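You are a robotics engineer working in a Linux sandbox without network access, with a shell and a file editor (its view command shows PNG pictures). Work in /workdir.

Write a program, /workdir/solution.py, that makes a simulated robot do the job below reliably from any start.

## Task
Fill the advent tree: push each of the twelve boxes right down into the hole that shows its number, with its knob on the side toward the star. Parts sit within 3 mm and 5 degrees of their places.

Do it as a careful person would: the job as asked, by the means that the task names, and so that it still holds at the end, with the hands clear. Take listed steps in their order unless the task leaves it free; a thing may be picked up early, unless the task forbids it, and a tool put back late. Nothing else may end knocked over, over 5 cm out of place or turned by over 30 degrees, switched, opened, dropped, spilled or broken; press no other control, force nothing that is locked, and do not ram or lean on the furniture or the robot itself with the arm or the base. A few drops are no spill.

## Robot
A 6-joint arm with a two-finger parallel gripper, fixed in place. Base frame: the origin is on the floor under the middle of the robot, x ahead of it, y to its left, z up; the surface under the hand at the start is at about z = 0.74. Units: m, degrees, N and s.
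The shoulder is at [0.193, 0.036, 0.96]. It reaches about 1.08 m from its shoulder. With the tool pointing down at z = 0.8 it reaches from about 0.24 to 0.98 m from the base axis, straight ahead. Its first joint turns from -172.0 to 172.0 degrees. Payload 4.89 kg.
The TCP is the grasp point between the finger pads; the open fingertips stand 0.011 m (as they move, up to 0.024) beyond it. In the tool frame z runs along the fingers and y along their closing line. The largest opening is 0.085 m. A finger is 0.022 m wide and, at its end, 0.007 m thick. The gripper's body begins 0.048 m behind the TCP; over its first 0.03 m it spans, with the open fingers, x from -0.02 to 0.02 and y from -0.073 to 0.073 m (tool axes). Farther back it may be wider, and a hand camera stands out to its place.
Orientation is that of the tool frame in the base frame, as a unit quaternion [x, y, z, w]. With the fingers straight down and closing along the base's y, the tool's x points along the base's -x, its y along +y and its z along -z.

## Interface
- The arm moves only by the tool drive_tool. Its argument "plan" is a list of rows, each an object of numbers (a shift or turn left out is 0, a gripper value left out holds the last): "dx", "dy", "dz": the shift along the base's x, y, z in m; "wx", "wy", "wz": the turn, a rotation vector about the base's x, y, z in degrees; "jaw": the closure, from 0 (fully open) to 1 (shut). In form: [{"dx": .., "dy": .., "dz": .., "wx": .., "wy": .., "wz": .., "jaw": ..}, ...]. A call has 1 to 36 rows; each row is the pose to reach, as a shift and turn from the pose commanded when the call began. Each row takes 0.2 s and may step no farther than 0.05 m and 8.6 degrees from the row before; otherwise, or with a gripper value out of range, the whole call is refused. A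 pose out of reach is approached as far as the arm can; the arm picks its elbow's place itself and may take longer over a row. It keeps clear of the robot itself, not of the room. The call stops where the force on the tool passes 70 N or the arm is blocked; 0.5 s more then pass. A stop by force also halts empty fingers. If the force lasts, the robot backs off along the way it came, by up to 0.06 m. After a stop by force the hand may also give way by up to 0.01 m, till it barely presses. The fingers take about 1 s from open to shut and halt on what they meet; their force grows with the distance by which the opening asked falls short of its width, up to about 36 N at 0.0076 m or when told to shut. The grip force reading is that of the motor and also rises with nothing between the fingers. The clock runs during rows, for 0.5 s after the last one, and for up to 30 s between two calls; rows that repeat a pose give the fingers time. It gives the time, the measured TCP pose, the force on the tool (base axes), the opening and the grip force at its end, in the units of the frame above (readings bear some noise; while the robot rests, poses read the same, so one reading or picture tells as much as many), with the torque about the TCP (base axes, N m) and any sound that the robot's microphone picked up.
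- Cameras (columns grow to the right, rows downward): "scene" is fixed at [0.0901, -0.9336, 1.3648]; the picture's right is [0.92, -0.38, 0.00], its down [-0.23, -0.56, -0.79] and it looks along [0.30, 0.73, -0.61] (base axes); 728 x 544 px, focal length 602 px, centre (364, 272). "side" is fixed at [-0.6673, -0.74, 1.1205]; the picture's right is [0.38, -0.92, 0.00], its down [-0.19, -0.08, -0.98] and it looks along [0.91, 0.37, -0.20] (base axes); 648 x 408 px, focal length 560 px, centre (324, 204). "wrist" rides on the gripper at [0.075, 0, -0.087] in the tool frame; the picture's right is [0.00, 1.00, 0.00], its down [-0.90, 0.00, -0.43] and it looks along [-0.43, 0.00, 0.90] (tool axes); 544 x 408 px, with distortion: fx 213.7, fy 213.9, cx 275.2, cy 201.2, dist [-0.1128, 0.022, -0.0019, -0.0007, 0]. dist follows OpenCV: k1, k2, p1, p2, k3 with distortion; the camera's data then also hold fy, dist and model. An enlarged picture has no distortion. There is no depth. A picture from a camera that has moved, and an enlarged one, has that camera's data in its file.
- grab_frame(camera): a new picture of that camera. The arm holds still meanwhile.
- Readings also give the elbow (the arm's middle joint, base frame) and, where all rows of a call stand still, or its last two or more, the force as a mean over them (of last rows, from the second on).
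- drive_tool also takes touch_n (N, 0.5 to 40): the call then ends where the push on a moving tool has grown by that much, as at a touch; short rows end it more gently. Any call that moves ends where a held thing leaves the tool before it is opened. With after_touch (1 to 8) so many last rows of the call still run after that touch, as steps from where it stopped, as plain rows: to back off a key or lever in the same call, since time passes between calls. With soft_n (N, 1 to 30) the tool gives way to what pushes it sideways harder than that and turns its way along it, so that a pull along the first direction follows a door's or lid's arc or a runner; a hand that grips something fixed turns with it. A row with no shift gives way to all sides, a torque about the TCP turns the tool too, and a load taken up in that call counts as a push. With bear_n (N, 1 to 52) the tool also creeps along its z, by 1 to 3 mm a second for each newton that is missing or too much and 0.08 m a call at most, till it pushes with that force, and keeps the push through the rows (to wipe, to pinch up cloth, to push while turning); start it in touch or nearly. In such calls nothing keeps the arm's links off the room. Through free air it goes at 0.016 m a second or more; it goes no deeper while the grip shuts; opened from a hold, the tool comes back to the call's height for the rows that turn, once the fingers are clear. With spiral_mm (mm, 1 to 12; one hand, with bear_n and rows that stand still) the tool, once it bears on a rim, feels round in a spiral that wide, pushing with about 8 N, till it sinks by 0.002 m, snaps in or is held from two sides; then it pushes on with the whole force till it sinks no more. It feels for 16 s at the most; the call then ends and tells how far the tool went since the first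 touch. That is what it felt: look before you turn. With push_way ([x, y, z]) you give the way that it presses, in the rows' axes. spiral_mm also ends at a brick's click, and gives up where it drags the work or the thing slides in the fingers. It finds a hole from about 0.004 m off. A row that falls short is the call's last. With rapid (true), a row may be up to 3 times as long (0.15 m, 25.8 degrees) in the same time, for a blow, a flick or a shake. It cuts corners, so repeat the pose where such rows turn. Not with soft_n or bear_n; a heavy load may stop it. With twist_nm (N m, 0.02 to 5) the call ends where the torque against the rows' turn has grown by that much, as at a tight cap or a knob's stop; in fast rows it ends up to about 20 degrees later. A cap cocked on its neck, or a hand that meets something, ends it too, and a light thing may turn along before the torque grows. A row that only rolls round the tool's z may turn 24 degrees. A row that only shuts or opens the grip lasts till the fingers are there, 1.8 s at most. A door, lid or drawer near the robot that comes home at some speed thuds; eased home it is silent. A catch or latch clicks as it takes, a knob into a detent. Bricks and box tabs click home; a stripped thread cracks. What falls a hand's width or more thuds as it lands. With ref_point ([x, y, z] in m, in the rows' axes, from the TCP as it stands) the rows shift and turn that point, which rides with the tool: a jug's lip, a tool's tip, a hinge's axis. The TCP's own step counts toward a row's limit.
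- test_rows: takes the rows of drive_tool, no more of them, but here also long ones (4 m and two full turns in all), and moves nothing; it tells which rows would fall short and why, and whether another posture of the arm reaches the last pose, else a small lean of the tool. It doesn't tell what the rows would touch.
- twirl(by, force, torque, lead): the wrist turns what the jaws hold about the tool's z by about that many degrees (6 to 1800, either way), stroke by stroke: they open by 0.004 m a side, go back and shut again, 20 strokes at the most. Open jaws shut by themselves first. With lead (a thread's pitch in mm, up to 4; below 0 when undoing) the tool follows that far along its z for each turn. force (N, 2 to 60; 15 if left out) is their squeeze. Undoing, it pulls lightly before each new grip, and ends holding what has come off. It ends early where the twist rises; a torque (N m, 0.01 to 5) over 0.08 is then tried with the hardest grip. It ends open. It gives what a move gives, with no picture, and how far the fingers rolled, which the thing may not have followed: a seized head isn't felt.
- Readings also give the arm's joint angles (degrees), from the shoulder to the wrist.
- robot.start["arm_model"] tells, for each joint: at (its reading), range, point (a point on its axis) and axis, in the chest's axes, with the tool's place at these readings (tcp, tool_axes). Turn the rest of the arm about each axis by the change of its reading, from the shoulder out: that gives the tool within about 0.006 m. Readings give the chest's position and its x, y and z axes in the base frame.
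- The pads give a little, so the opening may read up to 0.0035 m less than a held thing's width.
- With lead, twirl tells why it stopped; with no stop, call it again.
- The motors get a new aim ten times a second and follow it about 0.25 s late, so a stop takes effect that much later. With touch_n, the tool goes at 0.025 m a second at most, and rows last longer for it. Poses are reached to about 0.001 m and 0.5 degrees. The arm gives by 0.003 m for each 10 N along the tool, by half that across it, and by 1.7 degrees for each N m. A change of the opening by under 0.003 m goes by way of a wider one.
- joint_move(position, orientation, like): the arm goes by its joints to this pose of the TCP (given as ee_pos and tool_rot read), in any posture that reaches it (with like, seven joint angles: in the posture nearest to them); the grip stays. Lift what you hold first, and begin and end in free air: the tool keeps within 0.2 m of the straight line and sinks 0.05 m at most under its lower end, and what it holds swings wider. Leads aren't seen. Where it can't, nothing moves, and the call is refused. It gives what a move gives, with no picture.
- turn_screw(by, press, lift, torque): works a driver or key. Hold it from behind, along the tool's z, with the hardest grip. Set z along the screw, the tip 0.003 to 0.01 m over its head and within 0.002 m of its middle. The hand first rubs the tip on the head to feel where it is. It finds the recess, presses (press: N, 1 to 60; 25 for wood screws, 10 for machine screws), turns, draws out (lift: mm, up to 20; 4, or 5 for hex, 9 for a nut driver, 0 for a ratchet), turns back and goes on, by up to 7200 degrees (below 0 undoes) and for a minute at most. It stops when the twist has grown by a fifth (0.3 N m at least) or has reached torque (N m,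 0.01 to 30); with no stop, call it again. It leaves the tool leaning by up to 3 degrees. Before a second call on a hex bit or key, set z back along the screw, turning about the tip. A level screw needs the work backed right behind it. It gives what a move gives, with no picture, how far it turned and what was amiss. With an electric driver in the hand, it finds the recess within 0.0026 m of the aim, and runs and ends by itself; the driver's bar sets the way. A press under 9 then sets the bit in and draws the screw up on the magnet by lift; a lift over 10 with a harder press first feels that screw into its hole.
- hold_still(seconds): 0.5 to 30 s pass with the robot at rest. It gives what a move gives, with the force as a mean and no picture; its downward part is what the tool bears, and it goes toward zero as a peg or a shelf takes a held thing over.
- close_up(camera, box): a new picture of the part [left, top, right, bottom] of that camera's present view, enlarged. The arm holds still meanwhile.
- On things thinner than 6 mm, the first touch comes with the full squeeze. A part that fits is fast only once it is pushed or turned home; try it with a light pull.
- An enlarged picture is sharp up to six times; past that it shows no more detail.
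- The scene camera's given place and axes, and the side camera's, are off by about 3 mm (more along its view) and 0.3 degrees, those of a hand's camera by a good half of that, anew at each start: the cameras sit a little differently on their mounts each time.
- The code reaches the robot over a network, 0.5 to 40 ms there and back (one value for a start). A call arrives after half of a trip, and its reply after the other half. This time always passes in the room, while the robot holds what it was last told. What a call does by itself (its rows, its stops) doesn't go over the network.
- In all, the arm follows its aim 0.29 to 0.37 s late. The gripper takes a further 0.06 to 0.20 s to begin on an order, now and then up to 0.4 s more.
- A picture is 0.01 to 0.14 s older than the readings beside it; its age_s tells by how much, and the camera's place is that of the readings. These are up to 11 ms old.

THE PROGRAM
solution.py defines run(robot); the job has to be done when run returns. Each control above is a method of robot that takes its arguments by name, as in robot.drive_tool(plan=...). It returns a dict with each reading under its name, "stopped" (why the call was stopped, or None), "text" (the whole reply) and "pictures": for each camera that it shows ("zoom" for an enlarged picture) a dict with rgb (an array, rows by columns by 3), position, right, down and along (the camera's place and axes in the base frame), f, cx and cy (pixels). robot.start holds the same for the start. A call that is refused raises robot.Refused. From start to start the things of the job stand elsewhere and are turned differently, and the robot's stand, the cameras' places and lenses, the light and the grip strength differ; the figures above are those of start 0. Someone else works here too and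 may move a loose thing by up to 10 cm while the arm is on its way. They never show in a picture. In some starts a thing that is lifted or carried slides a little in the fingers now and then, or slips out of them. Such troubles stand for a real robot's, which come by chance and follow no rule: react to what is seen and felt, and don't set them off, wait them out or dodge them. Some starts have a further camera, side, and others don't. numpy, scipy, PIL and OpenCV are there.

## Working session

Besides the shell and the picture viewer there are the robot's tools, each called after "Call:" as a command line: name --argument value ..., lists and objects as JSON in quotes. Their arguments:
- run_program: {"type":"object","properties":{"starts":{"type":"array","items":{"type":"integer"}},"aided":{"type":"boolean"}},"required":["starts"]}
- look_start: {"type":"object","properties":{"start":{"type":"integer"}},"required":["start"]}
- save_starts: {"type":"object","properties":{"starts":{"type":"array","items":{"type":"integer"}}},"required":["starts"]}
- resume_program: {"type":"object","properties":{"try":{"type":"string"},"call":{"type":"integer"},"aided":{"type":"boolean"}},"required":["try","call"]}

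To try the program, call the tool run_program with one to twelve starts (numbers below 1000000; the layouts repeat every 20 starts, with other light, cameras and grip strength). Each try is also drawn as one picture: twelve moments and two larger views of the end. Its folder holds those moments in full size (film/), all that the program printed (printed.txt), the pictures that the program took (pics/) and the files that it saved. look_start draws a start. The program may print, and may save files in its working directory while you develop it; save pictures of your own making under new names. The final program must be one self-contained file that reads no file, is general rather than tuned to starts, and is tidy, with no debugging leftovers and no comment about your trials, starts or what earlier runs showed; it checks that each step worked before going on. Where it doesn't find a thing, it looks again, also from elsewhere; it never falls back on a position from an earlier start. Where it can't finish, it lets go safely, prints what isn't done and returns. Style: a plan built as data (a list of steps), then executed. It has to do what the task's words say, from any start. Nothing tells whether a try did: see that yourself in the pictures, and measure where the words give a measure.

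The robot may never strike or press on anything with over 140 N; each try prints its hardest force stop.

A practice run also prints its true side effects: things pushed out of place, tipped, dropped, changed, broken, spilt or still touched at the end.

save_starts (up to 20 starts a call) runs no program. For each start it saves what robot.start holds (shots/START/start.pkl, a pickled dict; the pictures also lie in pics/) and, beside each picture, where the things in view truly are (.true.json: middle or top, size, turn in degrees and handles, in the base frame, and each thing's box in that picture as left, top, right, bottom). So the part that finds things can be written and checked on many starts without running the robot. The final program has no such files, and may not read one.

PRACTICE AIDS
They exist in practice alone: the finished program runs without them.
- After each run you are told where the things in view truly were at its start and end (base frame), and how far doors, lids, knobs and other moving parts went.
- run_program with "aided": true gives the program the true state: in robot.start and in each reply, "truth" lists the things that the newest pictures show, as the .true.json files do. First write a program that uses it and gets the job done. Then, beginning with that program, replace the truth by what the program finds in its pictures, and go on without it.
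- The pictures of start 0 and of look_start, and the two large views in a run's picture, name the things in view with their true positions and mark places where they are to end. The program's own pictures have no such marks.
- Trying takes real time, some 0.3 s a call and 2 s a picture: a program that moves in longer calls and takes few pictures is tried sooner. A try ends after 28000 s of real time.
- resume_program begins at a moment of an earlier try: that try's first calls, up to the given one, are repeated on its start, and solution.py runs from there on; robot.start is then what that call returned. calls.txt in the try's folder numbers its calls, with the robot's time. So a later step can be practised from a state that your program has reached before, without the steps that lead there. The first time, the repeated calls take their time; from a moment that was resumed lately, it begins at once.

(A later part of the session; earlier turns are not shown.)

```bash
cd /workdir/dev; cat p1_model.py p2_vision.py
```

```text
"""Fill the advent tree: push each numbered box into the hole that shows its number.

Poses are 4 x 4 matrices in the base frame, lengths are metres. The tree's frame lies on the rim,
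in the middle of the middle hole, with y toward the star. A box's frame lies in the middle of its
lid, with y toward the knob. So a box sits right when its axes are those of the tree.
"""
from collections import namedtuple
from functools import cache
from itertools import combinations_with_replacement as pairs, product

import cv2
import numpy as np
from numpy.linalg import inv, norm
from scipy.ndimage import binary_fill_holes, gaussian_filter, gaussian_filter1d
from scipy.optimize import least_squares, linear_sum_assignment
from scipy.spatial.transform import Rotation

MM = 0.001
NUMBERS = range(1, 13)

# The tree: the widths of the boxes that its rows take, from the star down.
ROWS = ((56,), (44, 44), (34, 56, 34), (56, 34, 34, 56), (44, 44))
WALL, PLAY, HOLE_DEPTH, TREE_HEIGHT = 4 * MM, 1 * MM, 26 * MM, 32 * MM
STAR_SIZE = 36 * MM
BOX_LENGTH, BOX_HEIGHT = 38 * MM, 28 * MM
KNOB_Y, KNOB_RADIUS, KNOB_HEIGHT = 9.5 * MM, 6 * MM, 14 * MM
TABLE_Z = 0.74

# The hand and the arm.
FINGERTIP, FULL_OPENING, KNOB_OPENING = 24 * MM, 85 * MM, 27 * MM
WRIST_BEHIND_TCP, WRIST_RANGE, GREATEST_TILT = 0.242, 165.0, 35.0
VIEW_RADII = (0.38, 0.84)

GLYPH_SHEET = """
@@GLYPHS@@
"""


class Trouble(Exception):
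    """A step did not work; the message says what was seen or felt."""


class Hopeless(Trouble):
    """Trouble that another try at once would not mend."""


# ---------------------------------------------------------------- poses

def frame(position=(0, 0, 0), turn=(0, 0, 0)):
    """The pose with this position and this rotation vector (degrees)."""
    pose = np.eye(4)
    pose[:3, :3] = Rotation.from_rotvec(turn, degrees=True).as_matrix()
    pose[:3, 3] = position
    return pose


def turn_of(pose):
    return Rotation.from_matrix(pose[:3, :3]).as_rotvec(degrees=True)


def carry(pose, points):
    return np.asarray(points) @ pose[:3, :3].T + pose[:3, 3]


def raised(pose, height):
    return frame((0, 0, height)) @ pose


def at_height(pose, z):
    return raised(pose, z - pose[2, 3])


def heading(pose):
    """How far the pose's y axis is turned about the vertical, in degrees."""
    return np.degrees(np.arctan2(-pose[0, 1], pose[1, 1]))


def lean(pose):
    """The angle between the pose's z axis and straight up, in degrees."""
    return np.degrees(np.arccos(np.clip(pose[2, 2], -1, 1)))


def tilt(tool):
    """The angle between the fingers and straight down, in degrees."""
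    return 180 - lean(tool)


def levelled(pose):
    return frame(pose[:3, 3], (0, 0, heading(pose)))


def wrap(angle):
    return (angle + 180) % 360 - 180


def apart(first, second):
    """The distance and the angle between two poses."""
    between = inv(first) @ second
    return norm(between[:3, 3]), norm(turn_of(between))


# The tool pointing down, its fingers closing along x and its camera on the side of -y.
HAND_DOWN = frame(turn=(0, 0, 90)) @ frame(turn=(0, 180, 0))
# The tool's pose in the frame of a box that it holds by the knob.
KNOB_GRIP = frame((0, KNOB_Y, FINGERTIP + 1.5 * MM)) @ HAND_DOWN


# ---------------------------------------------------------------- shapes

Hole = namedtuple("Hole", "x y width")
Block = namedtuple("Block", "pose low high")
Outline = namedtuple("Outline", "points normals")
Grip = namedtuple("Grip", "pose span merit")
Fit = namedtuple("Fit", "pose support")
Box = namedtuple("Box", "number pose width light_ink colour score")


def lay_out_holes():
    holes = []
    for row, widths in enumerate(ROWS):
        pitches = np.array(widths) * MM + PLAY + WALL
        middles = np.cumsum(pitches) - pitches / 2 - pitches.sum() / 2
        y = (len(ROWS) // 2 - row) * (BOX_LENGTH + PLAY + WALL)
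        holes += [Hole(x, y, width * MM) for x, width in zip(middles, widths)]
    return holes


HOLES = lay_out_holes()


def over_hole(points, hole, margin=0.0):
    return ((abs(points[..., 0] - hole.x) < (hole.width + PLAY) / 2 + margin)
            & (abs(points[..., 1] - hole.y) < (BOX_LENGTH + PLAY) / 2 + margin))


def over_holes(points, margin=0.0):
    return np.any([over_hole(points, hole, margin) for hole in HOLES], axis=0)


def rectangle(x, y, width, length, spacing):
    """Points along a rectangle's sides, clear of its corners, with their outward normals."""
    points, normals = [], []
    half = np.array([width, length, 0]) / 2
    for axis, side in product((0, 1), (-1, 1)):
        normal, along = side * np.eye(3)[axis], np.eye(3)[1 - axis]
        reach = half[1 - axis] - 2 * MM
        for place in np.linspace(-reach, reach, int(2 * reach / spacing) + 1):
            points.append((x, y, 0) + normal * half + along * place)
            normals.append(normal)
    return Outline(np.array(points), np.array(normals))


def rim_outline():
    """The edges of the tree's rim, with normals that point off the rim."""
    points, normals = [], []
    for hole in HOLES:
        width, length = hole.width + PLAY, BOX_LENGTH + PLAY
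        inner = rectangle(hole.x, hole.y, width, length, 3 * MM)
        outer = rectangle(hole.x, hole.y, width + 2 * WALL, length + 2 * WALL, 3 * MM)
        free = ~over_holes(outer.points + outer.normals * 2 * MM, WALL + MM)
        points += [inner.points, outer.points[free]]
        normals += [-inner.normals, outer.normals[free]]
    return Outline(np.vstack(points), np.vstack(normals))


RIM = rim_outline()
RIM_MIDDLE = Outline(RIM.points - RIM.normals * WALL / 2, RIM.normals)


def border_size(width):
    """The width and length of the line that is printed round a lid."""
    return np.array([width, BOX_LENGTH]) * 0.903 - 0.4 * MM


def knob_block(lid):
    reach = KNOB_RADIUS + 0.5 * MM
    return Block(lid, (-reach, KNOB_Y - reach, 0), (reach, KNOB_Y + reach, KNOB_HEIGHT + 0.5 * MM))


def box_blocks(lid, width, margin=0.0):
    x, y = width / 2 + margin, BOX_LENGTH / 2 + margin
    return [Block(lid, (-x, -y, -BOX_HEIGHT - margin), (x, y, 0)), knob_block(lid)]


def tree_blocks(tree):
    """The tree taken as solid, with its star and the mat that it stands on."""
    blocks = [Block(tree, (-2, -2, -1), (2, 2, -TREE_HEIGHT))]
    for row in {hole.y for hole in HOLES}:
        x = max(hole.x + (hole.width + PLAY) / 2 for hole in HOLES if hole.y == row) + WALL
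        y = (BOX_LENGTH + PLAY) / 2 + WALL
        blocks.append(Block(tree, (-x, row - y, -1), (x, row + y, 0)))
    top = max(block.high[1] for block in blocks[1:])
    return blocks + [Block(tree, (-STAR_SIZE / 2, top, -1), (STAR_SIZE / 2, top + STAR_SIZE, 0))]


def fingertip(gap):
    """How far the fingertips stand beyond the TCP at this opening."""
    return FINGERTIP - 13 * MM * (max(gap, 0) / FULL_OPENING) ** 2.3


def finger_blocks(tool, gap):
    """Blocks that enclose the pads, their backings and the links, at this opening."""
    tip, face = fingertip(gap), gap / 2
    blocks = [Block(tool, (-0.021, -0.04, -0.08), (0.021, 0.04, -0.047))]
    for side in (tool, tool @ frame(turn=(0, 0, 180))):
        blocks += [Block(side, (-0.012, face - MM, tip - 0.04), (0.012, face + 0.008, tip + MM)),
                   Block(side, (-0.009, face, tip - 0.04), (0.009, face + 0.016, tip - 0.004)),
                   Block(side, (-0.021, face - MM, -0.06), (0.021, face + 0.034, tip - 0.038)),
                   Block(side, (-0.021, 0, -0.09), (0.021, 0.075, tip - 0.06))]
    return blocks


@cache
def hand_points(gap):
    """Points all over the hand in the tool's frame, with the camera and the plug opposite it."""
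    mounts = [Block(np.eye(4), (-0.068, -0.025, -0.11), (0.105, 0.025, -0.086))]
    return points_in(finger_blocks(np.eye(4), gap) + mounts)


def points_in(blocks, spacing=11 * MM):
    lattices = []
    for block in blocks:
        lines = [np.linspace(low, high, int((high - low) / spacing) + 2) for low, high in zip(block.low, block.high)]
        lattices.append(carry(block.pose, list(product(*lines))))
    return np.vstack(lattices)


def clearance(points, blocks):
    """The least distance from the points to the blocks; below 0 if a point lies inside one."""
    least = np.inf
    for block in blocks:
        local = carry(inv(block.pose), points)
        beyond = np.maximum(block.low - local, local - block.high)
        least = min(least, (norm(np.maximum(beyond, 0), axis=1) + np.minimum(beyond.max(axis=1), 0)).min())
    return least


def side_grips(width):
    """Ways to pinch a box's body or knob from any side, each with how well it holds."""
    middle, knob = (0, 0, -BOX_HEIGHT / 2), (0, KNOB_Y, KNOB_HEIGHT - 3 * MM)
    pinches = [(middle, turn, BOX_LENGTH if turn % 180 else width, (0, 0, depth), 20 + depth)
               for turn in range(0, 360, 90) for depth in (7, 1, -5)]
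    pinches += [(knob, turn, 2 * KNOB_RADIUS, (shift, 0, depth), 0)
                for turn in range(0, 360, 15) for shift in (-7, -3, 0, 3, 7) for depth in (4, 8)]
    for (point, turn, span, offset, merit), roll in product(pinches, range(-180, 180, 10)):
        tips = frame(point, (0, 0, turn)) @ HAND_DOWN @ frame(turn=(0, roll, 0)) @ frame(np.array(offset) * MM)
        yield Grip(tips @ frame((0, 0, -fingertip(span))), span, merit)


def hidden(points, eye, blocks):
    """Which points lie behind one of the blocks, as seen from the eye."""
    behind = np.zeros(points.shape[:-1], bool)
    for block in blocks:
        start = carry(inv(block.pose), eye)
        ray = carry(inv(block.pose), points) - start + 1e-12
        cuts = np.array([(block.low - start) / ray, (block.high - start) / ray])
        enter, leave = cuts.min(axis=0).max(axis=-1), cuts.max(axis=0).min(axis=-1)
        behind |= (enter < leave) & (enter < 1) & (leave > 0)
    return behind


def grid(width, length, step):
    """Points of the plane z = 0 round the origin, in the order of a picture's pixels."""
    x = np.arange(-round(width / 2 / step), round(width / 2 / step) + 1) * step
    y = np.arange(round(length / 2 / step), -round(length / 2 / step) - 1, -1) * step
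    return np.stack(np.broadcast_arrays(x, y[:, None], 0.0), axis=-1)


def read_glyphs():
    glyphs = []
    for band in GLYPH_SHEET.strip().split("\n\n"):
        for rows in zip(*(line.split() for line in band.splitlines())):
            glyphs.append(np.float32([[".+#".index(mark) / 2 for mark in row] for row in rows]))
    return glyphs


GLYPHS = read_glyphs()


def numeral(number, points, height):
    """How much ink lies at these points when the number is printed round the origin."""
    sheet = np.hstack([GLYPHS[int(digit)] for digit in str(number)])
    rows, columns = sheet.shape
    u = points[..., 0] / height * rows * 1.03 + (columns - 1) / 2
    v = -points[..., 1] / height * rows + (rows - 1) / 2
    return cv2.remap(sheet, np.float32(u), np.float32(v), cv2.INTER_LINEAR)


# ---------------------------------------------------------------- seeing

class Picture:
    """A picture, its camera's pose and the blocks that stand in its view."""

    def __init__(self, data, mount=np.eye(4), blocks=()):
        axes = np.column_stack([data["right"], data["down"], data["along"]])
        self.given = frame(data["position"], Rotation.from_matrix(axes).as_rotvec(degrees=True))
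        self.pose = self.given @ mount
        self.eye = self.pose[:3, 3]
        self.rgb = np.float32(data["rgb"])
        self.focal = np.array([data["f"], data.get("fy", data["f"])])
        self.centre = np.array([data["cx"], data["cy"]])
        self.distortion = data.get("dist", (0, 0))[:2]
        self.blocks = list(blocks)

    def pixels(self, local):
        """Where points that are given in the camera's frame fall in the picture."""
        slope = local[..., :2] / np.maximum(local[..., 2:], 1e-6)
        square = np.minimum((slope ** 2).sum(axis=-1, keepdims=True), 4)
        slope *= 1 + self.distortion[0] * square + self.distortion[1] * square ** 2
        return np.float32(np.clip(slope * self.focal + self.centre, -9, 9999))

    def colours(self, points):
        """The colours at an array (rows by columns) of points; NaN outside the picture."""
        pixels = self.pixels(carry(inv(self.pose), points))
        return cv2.remap(self.rgb, pixels, None, cv2.INTER_LINEAR, borderValue=(np.nan,) * 3)

    def pixel_size(self, point):
        """The length that one pixel spans at this point."""
        return max(carry(inv(self.pose), point)[2], 0.05) / self.focal[0]

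    def hides(self, points, blocks=()):
        return hidden(points, self.eye, self.blocks + list(blocks))


def copper(colours):
    return colours[..., 0] - colours[..., 2] / 2


def rim_edge(profiles, step, pixel):
    """How strongly each profile steps off a copper rim; 1 is a plain edge."""
    sigma = max(0.2 * MM, 0.8 * pixel) / step
    slope = gaussian_filter1d(profiles, sigma, axis=1, order=1, mode="nearest") * sigma
    return norm(slope, axis=2) * np.where(copper(slope) < 0, 1, 0.3) / 5


def rim_band(profiles, step, pixel):
    """How much more like copper each profile is than its surroundings; 1 is a faint rim."""
    narrow, wide = (gaussian_filter1d(np.nan_to_num(copper(profiles)), max(sigma, pixel) / step, mode="nearest")
                    for sigma in (WALL / 4, WALL))
    return np.maximum(narrow - wide, 0) / 20


def ink_line(light_ink):
    """A measure of how strongly each profile crosses a thin line of ink; 1 is a plain line."""
    def measure(profiles, step, pixel):
        sigma = max(0.25 * MM, 0.7 * pixel) / step
        level = profiles[..., :2].mean(axis=2) * (1 if light_ink else -1)
        smooth = gaussian_filter1d(level, sigma, axis=1, mode="nearest")
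        bend = -gaussian_filter1d(smooth, sigma / 2, axis=1, order=2, mode="nearest", truncate=8)
        side = round(3 * sigma)
        wide = np.pad(smooth, ((0, 0), (side, side)), mode="edge")
        ridge = smooth - np.maximum(wide[:, :-2 * side], wide[:, 2 * side:])
        return np.maximum(bend * sigma ** 2, 0) * np.clip(ridge / 6, 0, 1) / 4
    return measure


def scan(picture, pose, outline, measure, reach):
    """Offsets across the outline, and the measure there for each of its points."""
    pixel = picture.pixel_size(carry(pose, outline.points.mean(axis=0)))
    step = max(pixel / 3, reach / 40)
    inner = int(np.ceil(reach / step))
    spare = int(np.ceil(max(MM, 3 * pixel) / step))
    offsets = np.arange(-inner - spare, inner + spare + 1) * step
    across = outline.points[:, None] + outline.normals[:, None] * offsets[:, None]
    along = np.cross(outline.normals, (0, 0, 1))[:, None] * 0.45 * MM
    profiles = np.mean([picture.colours(carry(pose, across + k * along)) for k in (-1, 0, 1)], axis=0)
    strength = np.nan_to_num(measure(profiles, step, pixel))
    return offsets[spare:-spare], strength[:, spare:-spare]


def visible(picture, pose, outline, blocks, outward=MM):
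    """The part of the outline that is in the picture and not behind anything."""
    points = carry(pose, outline.points[:, None] + outline.normals[:, None] * [[-MM], [outward]])
    keep = (np.isfinite(picture.colours(points)[..., 0]) & ~picture.hides(points, blocks)).all(axis=1)
    return Outline(outline.points[keep], outline.normals[keep])


def slide_onto(picture, pose, outline, measure, reach):
    """The pose, shifted and turned in its plane to where most of the outline finds an edge."""
    offsets, strength = scan(picture, pose, outline, measure, 1.6 * reach)
    step = offsets[1] - offsets[0]
    strength = gaussian_filter1d(strength, 0.4 * MM / step, axis=1)
    strength /= strength.max(axis=1, keepdims=True) + 0.5
    middle = outline.points.mean(axis=0)
    lever = np.cross(outline.points - middle, outline.normals)[:, 2]
    turns = np.linspace(-0.6, 0.6, 21) * reach / max(abs(lever).max(), 0.02)
    shifts = offsets[abs(offsets) <= reach]
    votes = []
    for axis in (0, 1):
        rows = np.flatnonzero(outline.normals[:, axis])
        moved = turns[:, None, None] * lever[rows] + shifts[:, None] * outline.normals[rows, axis]
        columns = np.clip(np.rint((moved - offsets[0]) / step).astype(int), 0, len(offsets) - 1)
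        votes.append(strength[rows, columns].sum(axis=2))
    best = np.argmax(votes[0].max(axis=1) + votes[1].max(axis=1))
    shift = [shifts[vote[best].argmax()] for vote in votes] + [0]
    return pose @ frame(middle + shift, (0, 0, np.degrees(turns[best]))) @ frame(-middle)


def snap(picture, pose, outline, measure, reaches, leeway):
    """Fit the outline's pose to the picture.

    The leeway says how far the pose may be off, in its three shifts and its three turns.
    """
    start, firmness = pose, 0.2 * MM / np.r_[leeway[:3], np.radians(leeway[3:])]
    rows = np.arange(len(outline.points))
    for reach in reaches:
        offsets, strength = scan(picture, pose, outline, measure, reach)
        peak = strength[:, 1:-1].argmax(axis=1) + 1
        before, top, after = (strength[rows, peak + k] for k in (-1, 0, 1))
        found = (top > 1) & (top >= before) & (top >= after)
        fine = (before - after) / np.minimum(before - 2 * top + after, -1e-9) / 2
        miss = np.where(found, offsets[peak] + fine * (offsets[1] - offsets[0]), 0)
        ray = outline.points - carry(inv(pose), picture.eye)
        across = outline.normals.copy()
        across[:, 2] = -(ray * outline.normals).sum(axis=1) / ray[:, 2]
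        slopes = np.hstack([across, np.cross(outline.points, across)])
        gone = inv(start) @ pose
        gone = np.r_[gone[:3, 3], np.radians(turn_of(gone))]
        change = np.zeros(6)
        for scale in np.array([1, 0.5, 0.25, 0.15, 0.15]) * reach:
            weights = found / (1 + ((miss - slopes @ change) / scale) ** 2)
            change = np.linalg.solve(slopes.T * weights @ slopes + np.diag(firmness ** 2),
                                     slopes.T * weights @ miss - firmness ** 2 * gone)
        pose = pose @ frame(change[:3], np.degrees(change[3:]))
    close = found & (abs(miss - slopes @ change) < max(0.25 * MM, 0.7 * picture.pixel_size(pose[:3, 3])))
    return Fit(pose, min(close[outline.normals[:, axis] != 0].sum()
                         / max(np.count_nonzero(outline.normals[:, axis]), 8) for axis in (0, 1)))


def fit_tree(picture, guess, blocks=(), level=True):
    """Fit the rim near a guess; if level, the guess's height and tilt are known to be right."""
    bands = visible(picture, guess, RIM_MIDDLE, blocks)
    if len(bands.points) < 30:
        return Fit(guess, 0.0)
    pose = slide_onto(picture, guess, bands, rim_band, 7 * MM)
    leeway = (0.1, 0.1, 0.3 * MM, 0.05, 0.05, 30) if level else (0.1, 0.1, 0.1, 10, 10, 30)
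    reaches = (2, 1.5, 0.8, 0.6) if level else (2.5, 2, 1.5, 1, 0.8, 0.6)
    edges = visible(picture, pose, RIM, blocks, outward=0)
    return snap(picture, pose, edges, rim_edge, np.array(reaches) * MM, leeway)


def spot_tree(picture, middle, size):
    """The pose and score of the best match of the rim's pattern in a level square round a point."""
    step = 2 * MM
    fine = copper(picture.colours(grid(size, size, step / 2) + middle))
    seen = np.isfinite(fine)
    fine = np.float32(np.log(np.maximum(np.where(seen, fine, 60), 0) + 30))
    ridges = cv2.GaussianBlur(fine, (0, 0), 1.5) - cv2.GaussianBlur(fine, (0, 0), 5)
    ridges /= np.sqrt(cv2.GaussianBlur(ridges ** 2, (0, 0), 12) + 0.03 ** 2)
    ridges = np.ascontiguousarray((ridges * seen)[::2, ::2])
    points = grid(0.28, 0.28, step / 2)
    rim = np.float32(over_holes(points, WALL) & ~over_holes(points))
    pattern = (cv2.GaussianBlur(rim, (0, 0), 1.8) - cv2.GaussianBlur(rim, (0, 0), 5))[::2, ::2]
    pattern = pattern / abs(pattern).sum()
    half = len(pattern) // 2
    best = Fit(None, -1.0)
    for angle in np.arange(0, 360, 2.5):
        turned = cv2.warpAffine(pattern, cv2.getRotationMatrix2D((half, half), angle, 1), pattern.shape)
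        _, score, _, (u, v) = cv2.minMaxLoc(cv2.filter2D(ridges, -1, turned, borderType=cv2.BORDER_CONSTANT))
        if score > best.support:
            shift = np.array([u - len(ridges) // 2, len(ridges) // 2 - v, 0]) * step
            best = Fit(frame(middle + shift, (0, 0, angle)), score)
    return best


def likeness(picture, pose, light_ink, heights, is_seen):
    """How much the print round a pose's origin looks like each number, from -1 to 1."""
    points = grid(28 * MM, 19 * MM, 0.4 * MM)
    colours = picture.colours(carry(pose, points))
    seen = np.isfinite(colours[..., 0]) & is_seen(carry(pose, points))
    if seen[abs(points[..., 0]) < 6 * MM].mean() < 0.6:
        return np.zeros(len(NUMBERS))
    level = np.log(np.nan_to_num(colours[..., :2]).mean(axis=2) + 10) * (1 if light_ink else -1)
    mask, kernel = np.float32(seen), np.ones((13, 13))
    level = cv2.GaussianBlur(level * mask, (0, 0), 0.8) / (cv2.GaussianBlur(mask, (0, 0), 0.8) + 1e-6)
    lowest = cv2.erode(np.where(seen, level, np.float32(9)), kernel)
    ink = (level - cv2.dilate(np.where(seen, lowest, np.float32(-9)), kernel))[seen]
    return np.array([np.corrcoef(ink, numeral(number, points, heights[number > 9])[seen])[0, 1]
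                     for number in NUMBERS])


def read_floor(picture, tree, hole):
    """How much the print on a hole's floor looks like each number."""
    eye = carry(inv(tree), picture.eye)

    def is_seen(points):
        local = carry(inv(tree), points)
        at_rim = local + (eye - local) * HOLE_DEPTH / (eye[2] + HOLE_DEPTH)
        return over_hole(local, hole, -MM) & over_hole(at_rim, hole, -MM) & ~picture.hides(points)

    place = tree @ frame((hole.x, hole.y + 10 * MM, -HOLE_DEPTH))
    return likeness(picture, place, False, (14.8 * MM, 14.8 * MM), is_seen)


def fit_border(picture, guess, width, light_ink, slide=0.0, seated=False):
    """Fit the line that is printed round a lid, near a guess; close to it if the rim is beside it."""
    measure, border = ink_line(light_ink), rectangle(0, 0, *border_size(width), 1.2 * MM)
    pose = guess
    for reaches in ((1, 0.7) if seated else (2.5, 1.5, 0.8), (0.5, 0.5)):
        outline = visible(picture, pose, border, [knob_block(pose)])
        if len(outline.points) < 30 or carry(inv(pose), picture.eye)[2] < 0.03:
            return Fit(guess, 0.0)
        if slide and pose is guess:
            pose = slide_onto(picture, pose, outline, measure, slide)
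        pose, support = snap(picture, pose, outline, measure, np.array(reaches) * MM,
                             (0.03, 0.03, 0.03, 30, 30, 30))
    return Fit(pose, support)


def fit_box(picture, guess, width, light_ink, slide=0.0, seated=False, least=0.8):
    """Fit a lid's border line near a guess and read its number; None if either fails."""
    lid, support = fit_border(picture, guess, width, light_ink, slide, seated)
    if support < 0.7:
        return None
    scores = likeness(picture, lid @ frame((0, -6.9 * MM, 0)), light_ink, (16 * MM, 13.5 * MM),
                      lambda points: ~picture.hides(points, [knob_block(lid)]))
    if not (scores.max() > least and scores.max() - np.sort(scores)[-2] > 0.03):
        return None
    face = carry(lid, grid(width - 2 * MM, BOX_LENGTH - 2 * MM, MM))
    colour = np.nanmedian(picture.colours(face)[~picture.hides(face, [knob_block(lid)])], axis=0)
    return Box(NUMBERS[scores.argmax()], lid, width, light_ink, colour, scores.max() * support)


def refit_box(picture, box, guess, slide, seated=False):
    """A known box as it shows near a guess of its pose; None if it is not there."""
    seen = fit_box(picture, guess, box.width, box.light_ink, slide, seated, least=0.6)
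    return seen._replace(colour=box.colour) if seen and seen.number == box.number else None


def parallelogram(hull):
    """The corners of the smallest parallelogram round these points, clockwise in the picture."""
    angles = np.radians(np.arange(180))
    normals = np.column_stack([np.cos(angles), np.sin(angles)])
    low, high = (hull @ normals.T).min(axis=0), (hull @ normals.T).max(axis=0)
    sine = np.sin(angles - angles[:, None])
    area = np.where(sine > 0.6, np.outer(high - low, high - low) / np.maximum(sine, 0.6), np.inf)
    i, j = np.unravel_index(area.argmin(), area.shape)
    sides = np.array([[low[i], high[i], high[i], low[i]], [low[j], low[j], high[j], high[j]]])
    return np.linalg.solve(normals[[i, j]], sides).T


def ink_loops(picture, pixel):
    """The corners of everything that may be a lid's border line, and whether its ink is light."""
    levels = np.log(cv2.GaussianBlur(picture.rgb[..., :2], (0, 0), max(0.5, 0.12 * MM / pixel)) + 12)
    kernel = cv2.getStructuringElement(cv2.MORPH_ELLIPSE, (2 * max(2, round(0.8 * MM / pixel)) + 1,) * 2)
    for light_ink, operation in ((True, cv2.MORPH_TOPHAT), (False, cv2.MORPH_BLACKHAT)):
        lines = cv2.morphologyEx(levels, operation, kernel).max(axis=2)
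        for contrast in (0.2, 0.32, 0.5, 0.75):
            marks = cv2.morphologyEx(np.uint8(lines > contrast), cv2.MORPH_CLOSE, np.ones((3, 3)))
            for contour in cv2.findContours(marks, cv2.RETR_LIST, cv2.CHAIN_APPROX_SIMPLE)[0]:
                hull = cv2.convexHull(contour)
                area = cv2.contourArea(hull)
                if (18 * MM) ** 2 < area * pixel ** 2 < (62 * MM) ** 2:
                    corners = parallelogram(hull[:, 0])
                    if area > 0.8 * cv2.contourArea(np.float32(corners)):
                        yield corners, light_ink


def lid_guesses(picture, corners):
    """The poses and widths of lids whose border would show these corners."""
    slopes = (corners - picture.centre) / picture.focal
    for width, first in product(sorted({hole.width for hole in HOLES}), (0, 1)):
        model = np.array([[-1, 1, 0], [1, 1, 0], [1, -1, 0], [-1, -1, 0]]) * np.r_[border_size(width) / 2, 0]
        _, turns, shifts, _ = cv2.solvePnPGeneric(model, np.roll(slopes, first, axis=0), np.eye(3), None,
                                                  flags=cv2.SOLVEPNP_IPPE)
        for turn, shift in zip(turns, shifts):
            if np.isfinite([turn, shift]).all():
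                yield picture.pose @ frame(shift.ravel(), np.degrees(turn.ravel())), width


def find_boxes(picture, lid_z):
    """The boxes whose lids show in an enlarged picture, at about this height."""
    size = np.array(picture.rgb.shape[1::-1])
    axis = picture.pose[:3, :3] @ np.r_[(size / 2 - picture.centre) / picture.focal, 1]
    pixel = picture.pixel_size(picture.eye + axis * (lid_z - picture.eye[2]) / axis[2])
    boxes, settled = [], []
    for corners, light_ink in ink_loops(picture, pixel):
        if any(norm(corners.mean(axis=0) - middle) * pixel < 10 * MM for middle in settled):
            continue
        borders = [(fit_border(picture, pose, width, light_ink), width)
                   for pose, width in lid_guesses(picture, corners) if -0.045 < pose[2, 3] - lid_z < 0.065]
        fits = [fit_box(picture, border.pose @ frame(turn=(0, 0, turn)), width, light_ink)
                for border, width in borders if border.support > 0.5 for turn in (0, 180)]
        fits = [box for box in fits if box and -0.03 < box.pose[2, 3] - lid_z < 0.06]
        if fits:
            boxes.append(max(fits, key=lambda box: box.score))
            settled.append(corners.mean(axis=0))
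    return boxes
```

```bash
cd /workdir/dev; cat p2b_shape.py p3_arm.py
```

```text
# ---------------------------------------------------------------- seeing a box that has fallen over

QUARTER_TURNS = Rotation.create_group("O")


def hues(colours):
    """Colours as shade, warmth and greenness, in which a change of light is a mere shift."""
    red, green, blue = np.moveaxis(np.log(colours + 8), -1, 0)
    return np.stack([(red + green + blue) / 3, red - blue, green - (red + blue) / 2], axis=-1)


def tints(colours, colour):
    """How colours differ from that of a box's lid; those of its faces, lit or in shade, keep within 1."""
    spread = (0.75, 0.2, 0.1) + abs(hues(colour)) * (0, 0.2, 0.25)
    return (hues(colours) - hues(colour) - (-0.35, 0.05, 0)) / spread


def kinship(tint):
    """From 0 to 1: how well a tint suits a face of the box, lit or in shade."""
    return np.exp(-tint[..., 0] ** 6 / 2 - (tint[..., 1:] ** 2).sum(axis=-1) / 2)


def lit_kinship(colours, colour):
    """The same for a face that is lit from above, as the lid was."""
    return kinship(tints(colours, colour) - tints(colour, colour))


def colour_spots(picture, place, colour, blocks):
    """The middles of box-sized patches of this colour round a place, apart from the blocks."""
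    points, reach = carry(place, grid(0.28, 0.22, 2 * MM)), 22
    level = lit_kinship(picture.colours(points), colour)
    seen = np.isfinite(level)
    level = cv2.blur(np.float32(np.where(seen, level * ~picture.hides(2 * points - picture.eye, blocks), 0)), (9, 9))
    beside = np.pad(np.where(seen, level, 1), reach, constant_values=1)
    ring = [np.roll(beside, (round(reach * np.cos(angle)), round(reach * np.sin(angle))), (0, 1))
            for angle in np.radians(range(0, 360, 30))]
    contrast = cv2.blur(np.float32(level - np.sort(ring, axis=0)[-5, reach:-reach, reach:-reach]), (5, 5))
    peaks = (contrast > 0.3) & (contrast == cv2.dilate(contrast, np.ones((31, 31))))
    return points[peaks][np.argsort(-contrast[peaks])]


def frequency(bins, sample):
    """For each pixel, how frequent its colour is among the pixels of the sample."""
    counts = np.bincount(bins[sample], minlength=64 ** 3).reshape((64,) * 3) / max(sample.sum(), 1)
    return gaussian_filter(counts, 1).ravel()[bins] * 4000


def silhouette(picture, box, middle, body, blocks):
    """A map at a third of the picture's size, from -1 to 1, of where it shows a box.

    The colours round about count against it; those within a guess of the body's pose, if any, for it.
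    """
    small = cv2.resize(picture.rgb, None, fx=1 / 3, fy=1 / 3, interpolation=cv2.INTER_AREA)
    pixels = np.dstack(np.indices(small.shape[:2])[::-1]) * 3 + 1
    rays = np.dstack([(pixels - picture.centre) / picture.focal, np.ones(small.shape[:2])])
    rays = rays / norm(rays, axis=2, keepdims=True) @ picture.pose[:3, :3].T
    tint, free = tints(small, box.colour), ~picture.hides(picture.eye + rays, blocks)
    bins = np.ravel_multi_index(np.moveaxis(np.int32(tint * 8 + 32), -1, 0), (64,) * 3, mode="clip")
    own, off_middle = kinship(tint), norm(np.cross(middle - picture.eye, rays), axis=2)
    around = off_middle > 0.05
    if body is not None:
        half = half_size(box)
        inside, near = (hidden(picture.eye + rays, picture.eye, [Block(body, -half - margin, half + margin)])
                        for margin in (-2 * MM, 4 * MM))
        own, around = own / 2 + frequency(bins, inside & free) * (own > 0.03) / 2, ~near & (off_middle < 0.06)
    level = 2 * own / (own + 0.15 + frequency(bins, around & free)) - 1
    level = np.float32(np.where(free, level, np.minimum(level, 0)))
    size = 2 * round(0.8 * MM / (3 * picture.pixel_size(middle))) + 1
    level = cv2.morphologyEx(level, cv2.MORPH_CLOSE, np.ones((size, size)))
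    level[binary_fill_holes(level > 0.3) & (level < 0.3)] = 0.6
    return np.pad(level, 1, constant_values=-0.2)


def half_size(box):
    return np.array([box.width, BOX_LENGTH, BOX_HEIGHT]) / 2


class Silhouettes:
    """Where a box shows in several pictures of the place where it lies."""

    def __init__(self, pictures, box, middle, body, blocks):
        self.pictures, self.half = pictures, half_size(box)
        self.maps = [silhouette(picture, box, middle, body, blocks) for picture in pictures]

    def levels(self, points):
        """What each map says at these points."""
        for picture, level in zip(self.pictures, self.maps):
            pixels = (picture.pixels(carry(inv(picture.pose), points)) + 2) / 3
            yield cv2.remap(level, pixels, None, cv2.INTER_LINEAR, borderMode=cv2.BORDER_REPLICATE)

    def cover(self, middles, turns, grown=0.0):
        """For each placing of the body: the area of box that it covers less all else, and its whole area."""
        half, steps = self.half + grown, np.linspace(-0.88, 0.88, 6)
        faces = np.vstack([np.roll(list(product([side], steps, steps)), axis, axis=1)
                           for side in (1, -1) for axis in range(3)]) * half
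        covered = whole = 0
        for picture, level in zip(self.pictures, self.levels(middles[:, None] + faces @ turns.transpose(0, 2, 1))):
            eye = np.einsum("nij,ni->nj", turns, picture.eye - middles)
            facing = np.maximum(np.hstack([eye - half, -eye - half]), 0) / norm(eye, axis=1, keepdims=True)
            areas = facing * np.tile(half.prod() / half, 2)
            covered += (areas * level.reshape(len(turns), 6, -1).mean(axis=2)).sum(axis=1)
            whole += areas.sum(axis=1)
        return covered, whole


def best_placing(views, middle, turns):
    """The best pose of the middle of the body, bred from these turns round a point."""
    random = np.random.default_rng(0)
    middles = np.tile(middle, (len(turns), 1))
    keep = np.argsort(-views.cover(middles, turns)[0])[:30]
    for spread in np.geomspace(1, 0.05, 20):
        count, brood = len(keep), 500 // len(keep)
        jumps = random.normal(size=(count * brood, 6)) * spread * (np.arange(count * brood) % brood > 0)[:, None]
        parents = np.repeat(keep, brood)
        middles = middles[parents] + jumps[:, :3] * 2.5 * MM
        turns = Rotation.from_rotvec(jumps[:, 3:] * 12, degrees=True).as_matrix() @ turns[parents]
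        covered = views.cover(middles, turns)[0]
        keep = covered.reshape(count, brood).argmax(axis=1) + np.arange(count) * brood
        keep = keep[np.argsort(-covered[keep])][:max(3, round(count * 0.85))]
    return frame(middles[keep[0]], Rotation.from_matrix(turns[keep[0]]).as_rotvec(degrees=True))


def fit_body(pictures, box, near, blocks):
    """The pose of the middle of a box's body, which leaves open where its lid is, and how it stands out."""
    first = views = Silhouettes(pictures, box, near, None, blocks)
    space = np.stack([grid(0.08, 0.08, 2 * MM) + near + (0, 0, z * MM) for z in range(-30, 51, 2)])
    solid = gaussian_filter(sum(views.levels(space.reshape(len(space), -1, 3))).reshape(space.shape[:3]), 4)
    any_turns = Rotation.random(1000, 0).as_matrix()
    body = best_placing(views, space.reshape(-1, 3)[solid.argmax()], any_turns)
    for turns in (any_turns, QUARTER_TURNS.as_matrix()):
        views = Silhouettes(pictures, box, body[:3, 3], body, blocks)
        body = best_placing(views, body[:3, 3], body[:3, :3] @ turns)
    global _Q; _Q = []
    for v in (first, views):
        (inside, area), (wider, wider_area) = (v.cover(body[None, :3, 3], body[None, :3, :3], grown) for grown in (0, 5 * MM))
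        _Q.append(round(float((inside / area - (wider - inside) / (wider_area - area))[0] / 2), 2))
    global _V; _V = views
    return Fit(body, _Q[0])


def lid_signs(pictures, box, lid, blocks):
    """How much print a face shows, and how unlike the box's colour the place of its knob is."""
    face = carry(lid, grid(box.width - 9 * MM, BOX_LENGTH - 9 * MM, 0.5 * MM))
    knob = carry(lid, grid(6 * MM, 6 * MM, MM) + (0, KNOB_Y, 0) + np.linspace(0, 8 * MM, 7)[:, None, None] * (0, 0, 1))
    prints, knobs = [], []
    for picture in pictures:
        eye, colours = carry(inv(lid), picture.eye), picture.colours(face)
        seen = ~picture.hides(face, blocks)
        if eye[2] > 0.2 * norm(eye) and seen.mean() > 0.3 and np.isfinite(colours).all():
            level = np.log(colours.mean(axis=2) + 20)
            prints.append(abs(level - cv2.GaussianBlur(level, (0, 0), 4))[seen].mean())
            knobs.append(1 - kinship(tints(picture.colours(knob), box.colour)).mean())
    return min(prints, default=0.015), np.nan_to_num(np.mean(knobs or [0]))


def fit_fallen(pictures, box, near, alike, blocks):
    """The pose of a box in any posture near a point, from its shape in views from all round.

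    It lies among blocks that may hide it, some of which are alike in colour.
    """
    body, contrast = fit_body(pictures, box, near, alike)
    lids = [body @ frame(turn=turn.as_rotvec(degrees=True)) @ frame((0, 0, BOX_HEIGHT / 2)) for turn in QUARTER_TURNS
            if abs(abs(turn.apply(half_size(box))) - half_size(box)).max() < 3.5 * MM]
    prints, knobs = np.array([lid_signs(pictures, box, lid, blocks) for lid in lids]).T
    global _SIGNS; _SIGNS = sorted({(round(a, 3), round(b, 2)) for a, b in zip(prints.tolist(), knobs.tolist())})[::-1]
    return Fit(lids[np.argmax(np.where(prints > 0.7 * prints.max(), knobs, -1))], contrast)


# ---------------------------------------------------------------- moving

class Arm:
    """The arm, its gripper and its camera."""

    def __init__(self, robot):
        self.robot, self.reading = robot, robot.start
        self.lens = Picture(robot.start["pictures"]["wrist"])
        self.camera = inv(self.pose) @ self.lens.given
        self.mount = np.eye(4)
        self.squeezing = False
        self.axis = np.array(robot.start["arm_model"]["point"][0][:2])
        x, y = self.wrist(self.pose)
        first_joint = np.radians(robot.start["joint angles"][0])
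        self.side_offset = y * np.cos(first_joint) - x * np.sin(first_joint)

    @property
    def pose(self):
        return frame(self.reading["ee_pos"], Rotation.from_quat(self.reading["tool_rot"]).as_rotvec(degrees=True))

    @property
    def gap(self):
        return self.reading["finger_gap"]

    def wrist(self, pose):
        """Where the wrist is at this pose, as seen from above and from the first joint's axis."""
        return carry(pose, (0, 0, -WRIST_BEHIND_TCP))[:2] - self.axis

    def roll(self, pose):
        """How far the tool is turned about its own axis from the arm's plane, in degrees."""
        x, y = self.wrist(pose)
        first_joint = np.arctan2(y, x) - np.arcsin(self.side_offset / max(np.hypot(x, y), 0.2))
        across = pose[:3, :3].T @ (-np.sin(first_joint), np.cos(first_joint), 0)
        return np.degrees(np.arctan2(across[0], across[1]))

    def last_joint(self, pose):
        """The last joint's angle at this pose, between -180 and 180 degrees."""
        return wrap(self.reading["joint angles"][-1] + self.roll(pose) - self.roll(self.pose))

    def spin_to(self, pose):
        """How far the last joint has to turn to get to this pose."""
        return self.last_joint(pose) - self.reading["joint angles"][-1]

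    def within_wrist_range(self, pose):
        """The pose, turned about the tool's axis as far as the last joint's stops ask for."""
        angle = self.last_joint(pose)
        return pose @ frame(turn=(0, 0, np.clip(angle, -WRIST_RANGE, WRIST_RANGE) - angle))

    def rows_to(self, target, pace):
        """Rows along a straight line to the target, round the way that the last joint allows."""
        start, spin = self.pose, self.spin_to(target)
        shift = target[:3, 3] - start[:3, 3]
        swing = turn_of(target @ inv(start @ frame(turn=(0, 0, spin))))
        count = max(1, int(np.ceil(max(norm(shift) / pace, (abs(spin) + norm(swing)) / 8))))
        rows = []
        for share in np.arange(1, count + 1) / count:
            turn = turn_of(frame(turn=swing * share) @ start @ frame(turn=(0, 0, spin * share)) @ inv(start))
            rows.append(dict(zip(("dx", "dy", "dz", "wx", "wy", "wz"), map(float, np.r_[shift * share, turn]))))
        return rows

    def reaches(self, pose):
        """Whether the last joint can turn as this pose needs, and the other joints can bring the tool there."""
        if abs(self.last_joint(pose)) > WRIST_RANGE + 1:
            return False
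        rows = self.rows_to(pose @ frame(turn=(0, 0, -self.spin_to(pose))), pace=0.1)
        return "would fall short" not in self.robot.test_rows(plan=rows)["text"]

    def move(self, target, pace=0.04, opening=None, **guard):
        """Go straight to a pose; gives the reason if the move was stopped."""
        for _ in range(8):
            rows = self.rows_to(target, pace)
            arrives = len(rows) <= 20
            rows = rows + rows[-1:] if arrives else rows[:20]
            if opening is not None:
                rows[0] = dict(rows[0], jaw=self.jaw(opening))
            self.reading = self.robot.drive_tool(plan=rows, **guard)
            if arrives or self.reading["stopped"]:
                return self.reading["stopped"]
        return "the arm does not get nearer"

    def jaw(self, opening):
        self.squeezing = opening == 0
        return float(np.clip(1 - opening / FULL_OPENING, 0, 1))

    def set_opening(self, opening):
        self.reading = self.robot.drive_tool(plan=[{"jaw": self.jaw(opening)}])

    def look(self, points, blocks=()):
        """An enlarged picture that takes in these points."""
        pixels = self.lens.pixels(carry(inv(self.pose @ self.camera @ self.mount), points)).reshape(-1, 2)
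        size = np.array(self.lens.rgb.shape[1::-1])
        low = np.clip(np.floor(pixels.min(axis=0)), 0, size - 40)
        high = np.clip(np.ceil(pixels.max(axis=0)), low + 40, size)
        reply = self.robot.close_up(camera="wrist", box=[int(edge) for edge in (*low, *high)])
        return Picture(reply["pictures"]["zoom"], self.mount, finger_blocks(self.pose, self.gap) + list(blocks))

    def glance(self, camera):
        """A whole picture of one of the cameras."""
        return Picture(self.robot.grab_frame(camera=camera)["pictures"][camera])


def patch(pose, width, length):
    """Points that span a rectangle round a pose's origin."""
    return carry(pose, np.array(list(product((-0.5, 0, 0.5), (-0.5, 0, 0.5), (0,)))) * (width, length, 0))


def spiral(rings):
    """Cells of a square lattice, ring by ring round its middle."""
    cells = product(range(-rings, rings + 1), repeat=2)
    return sorted(cells, key=lambda cell: (max(map(abs, cell)), np.arctan2(cell[1], cell[0])))
```

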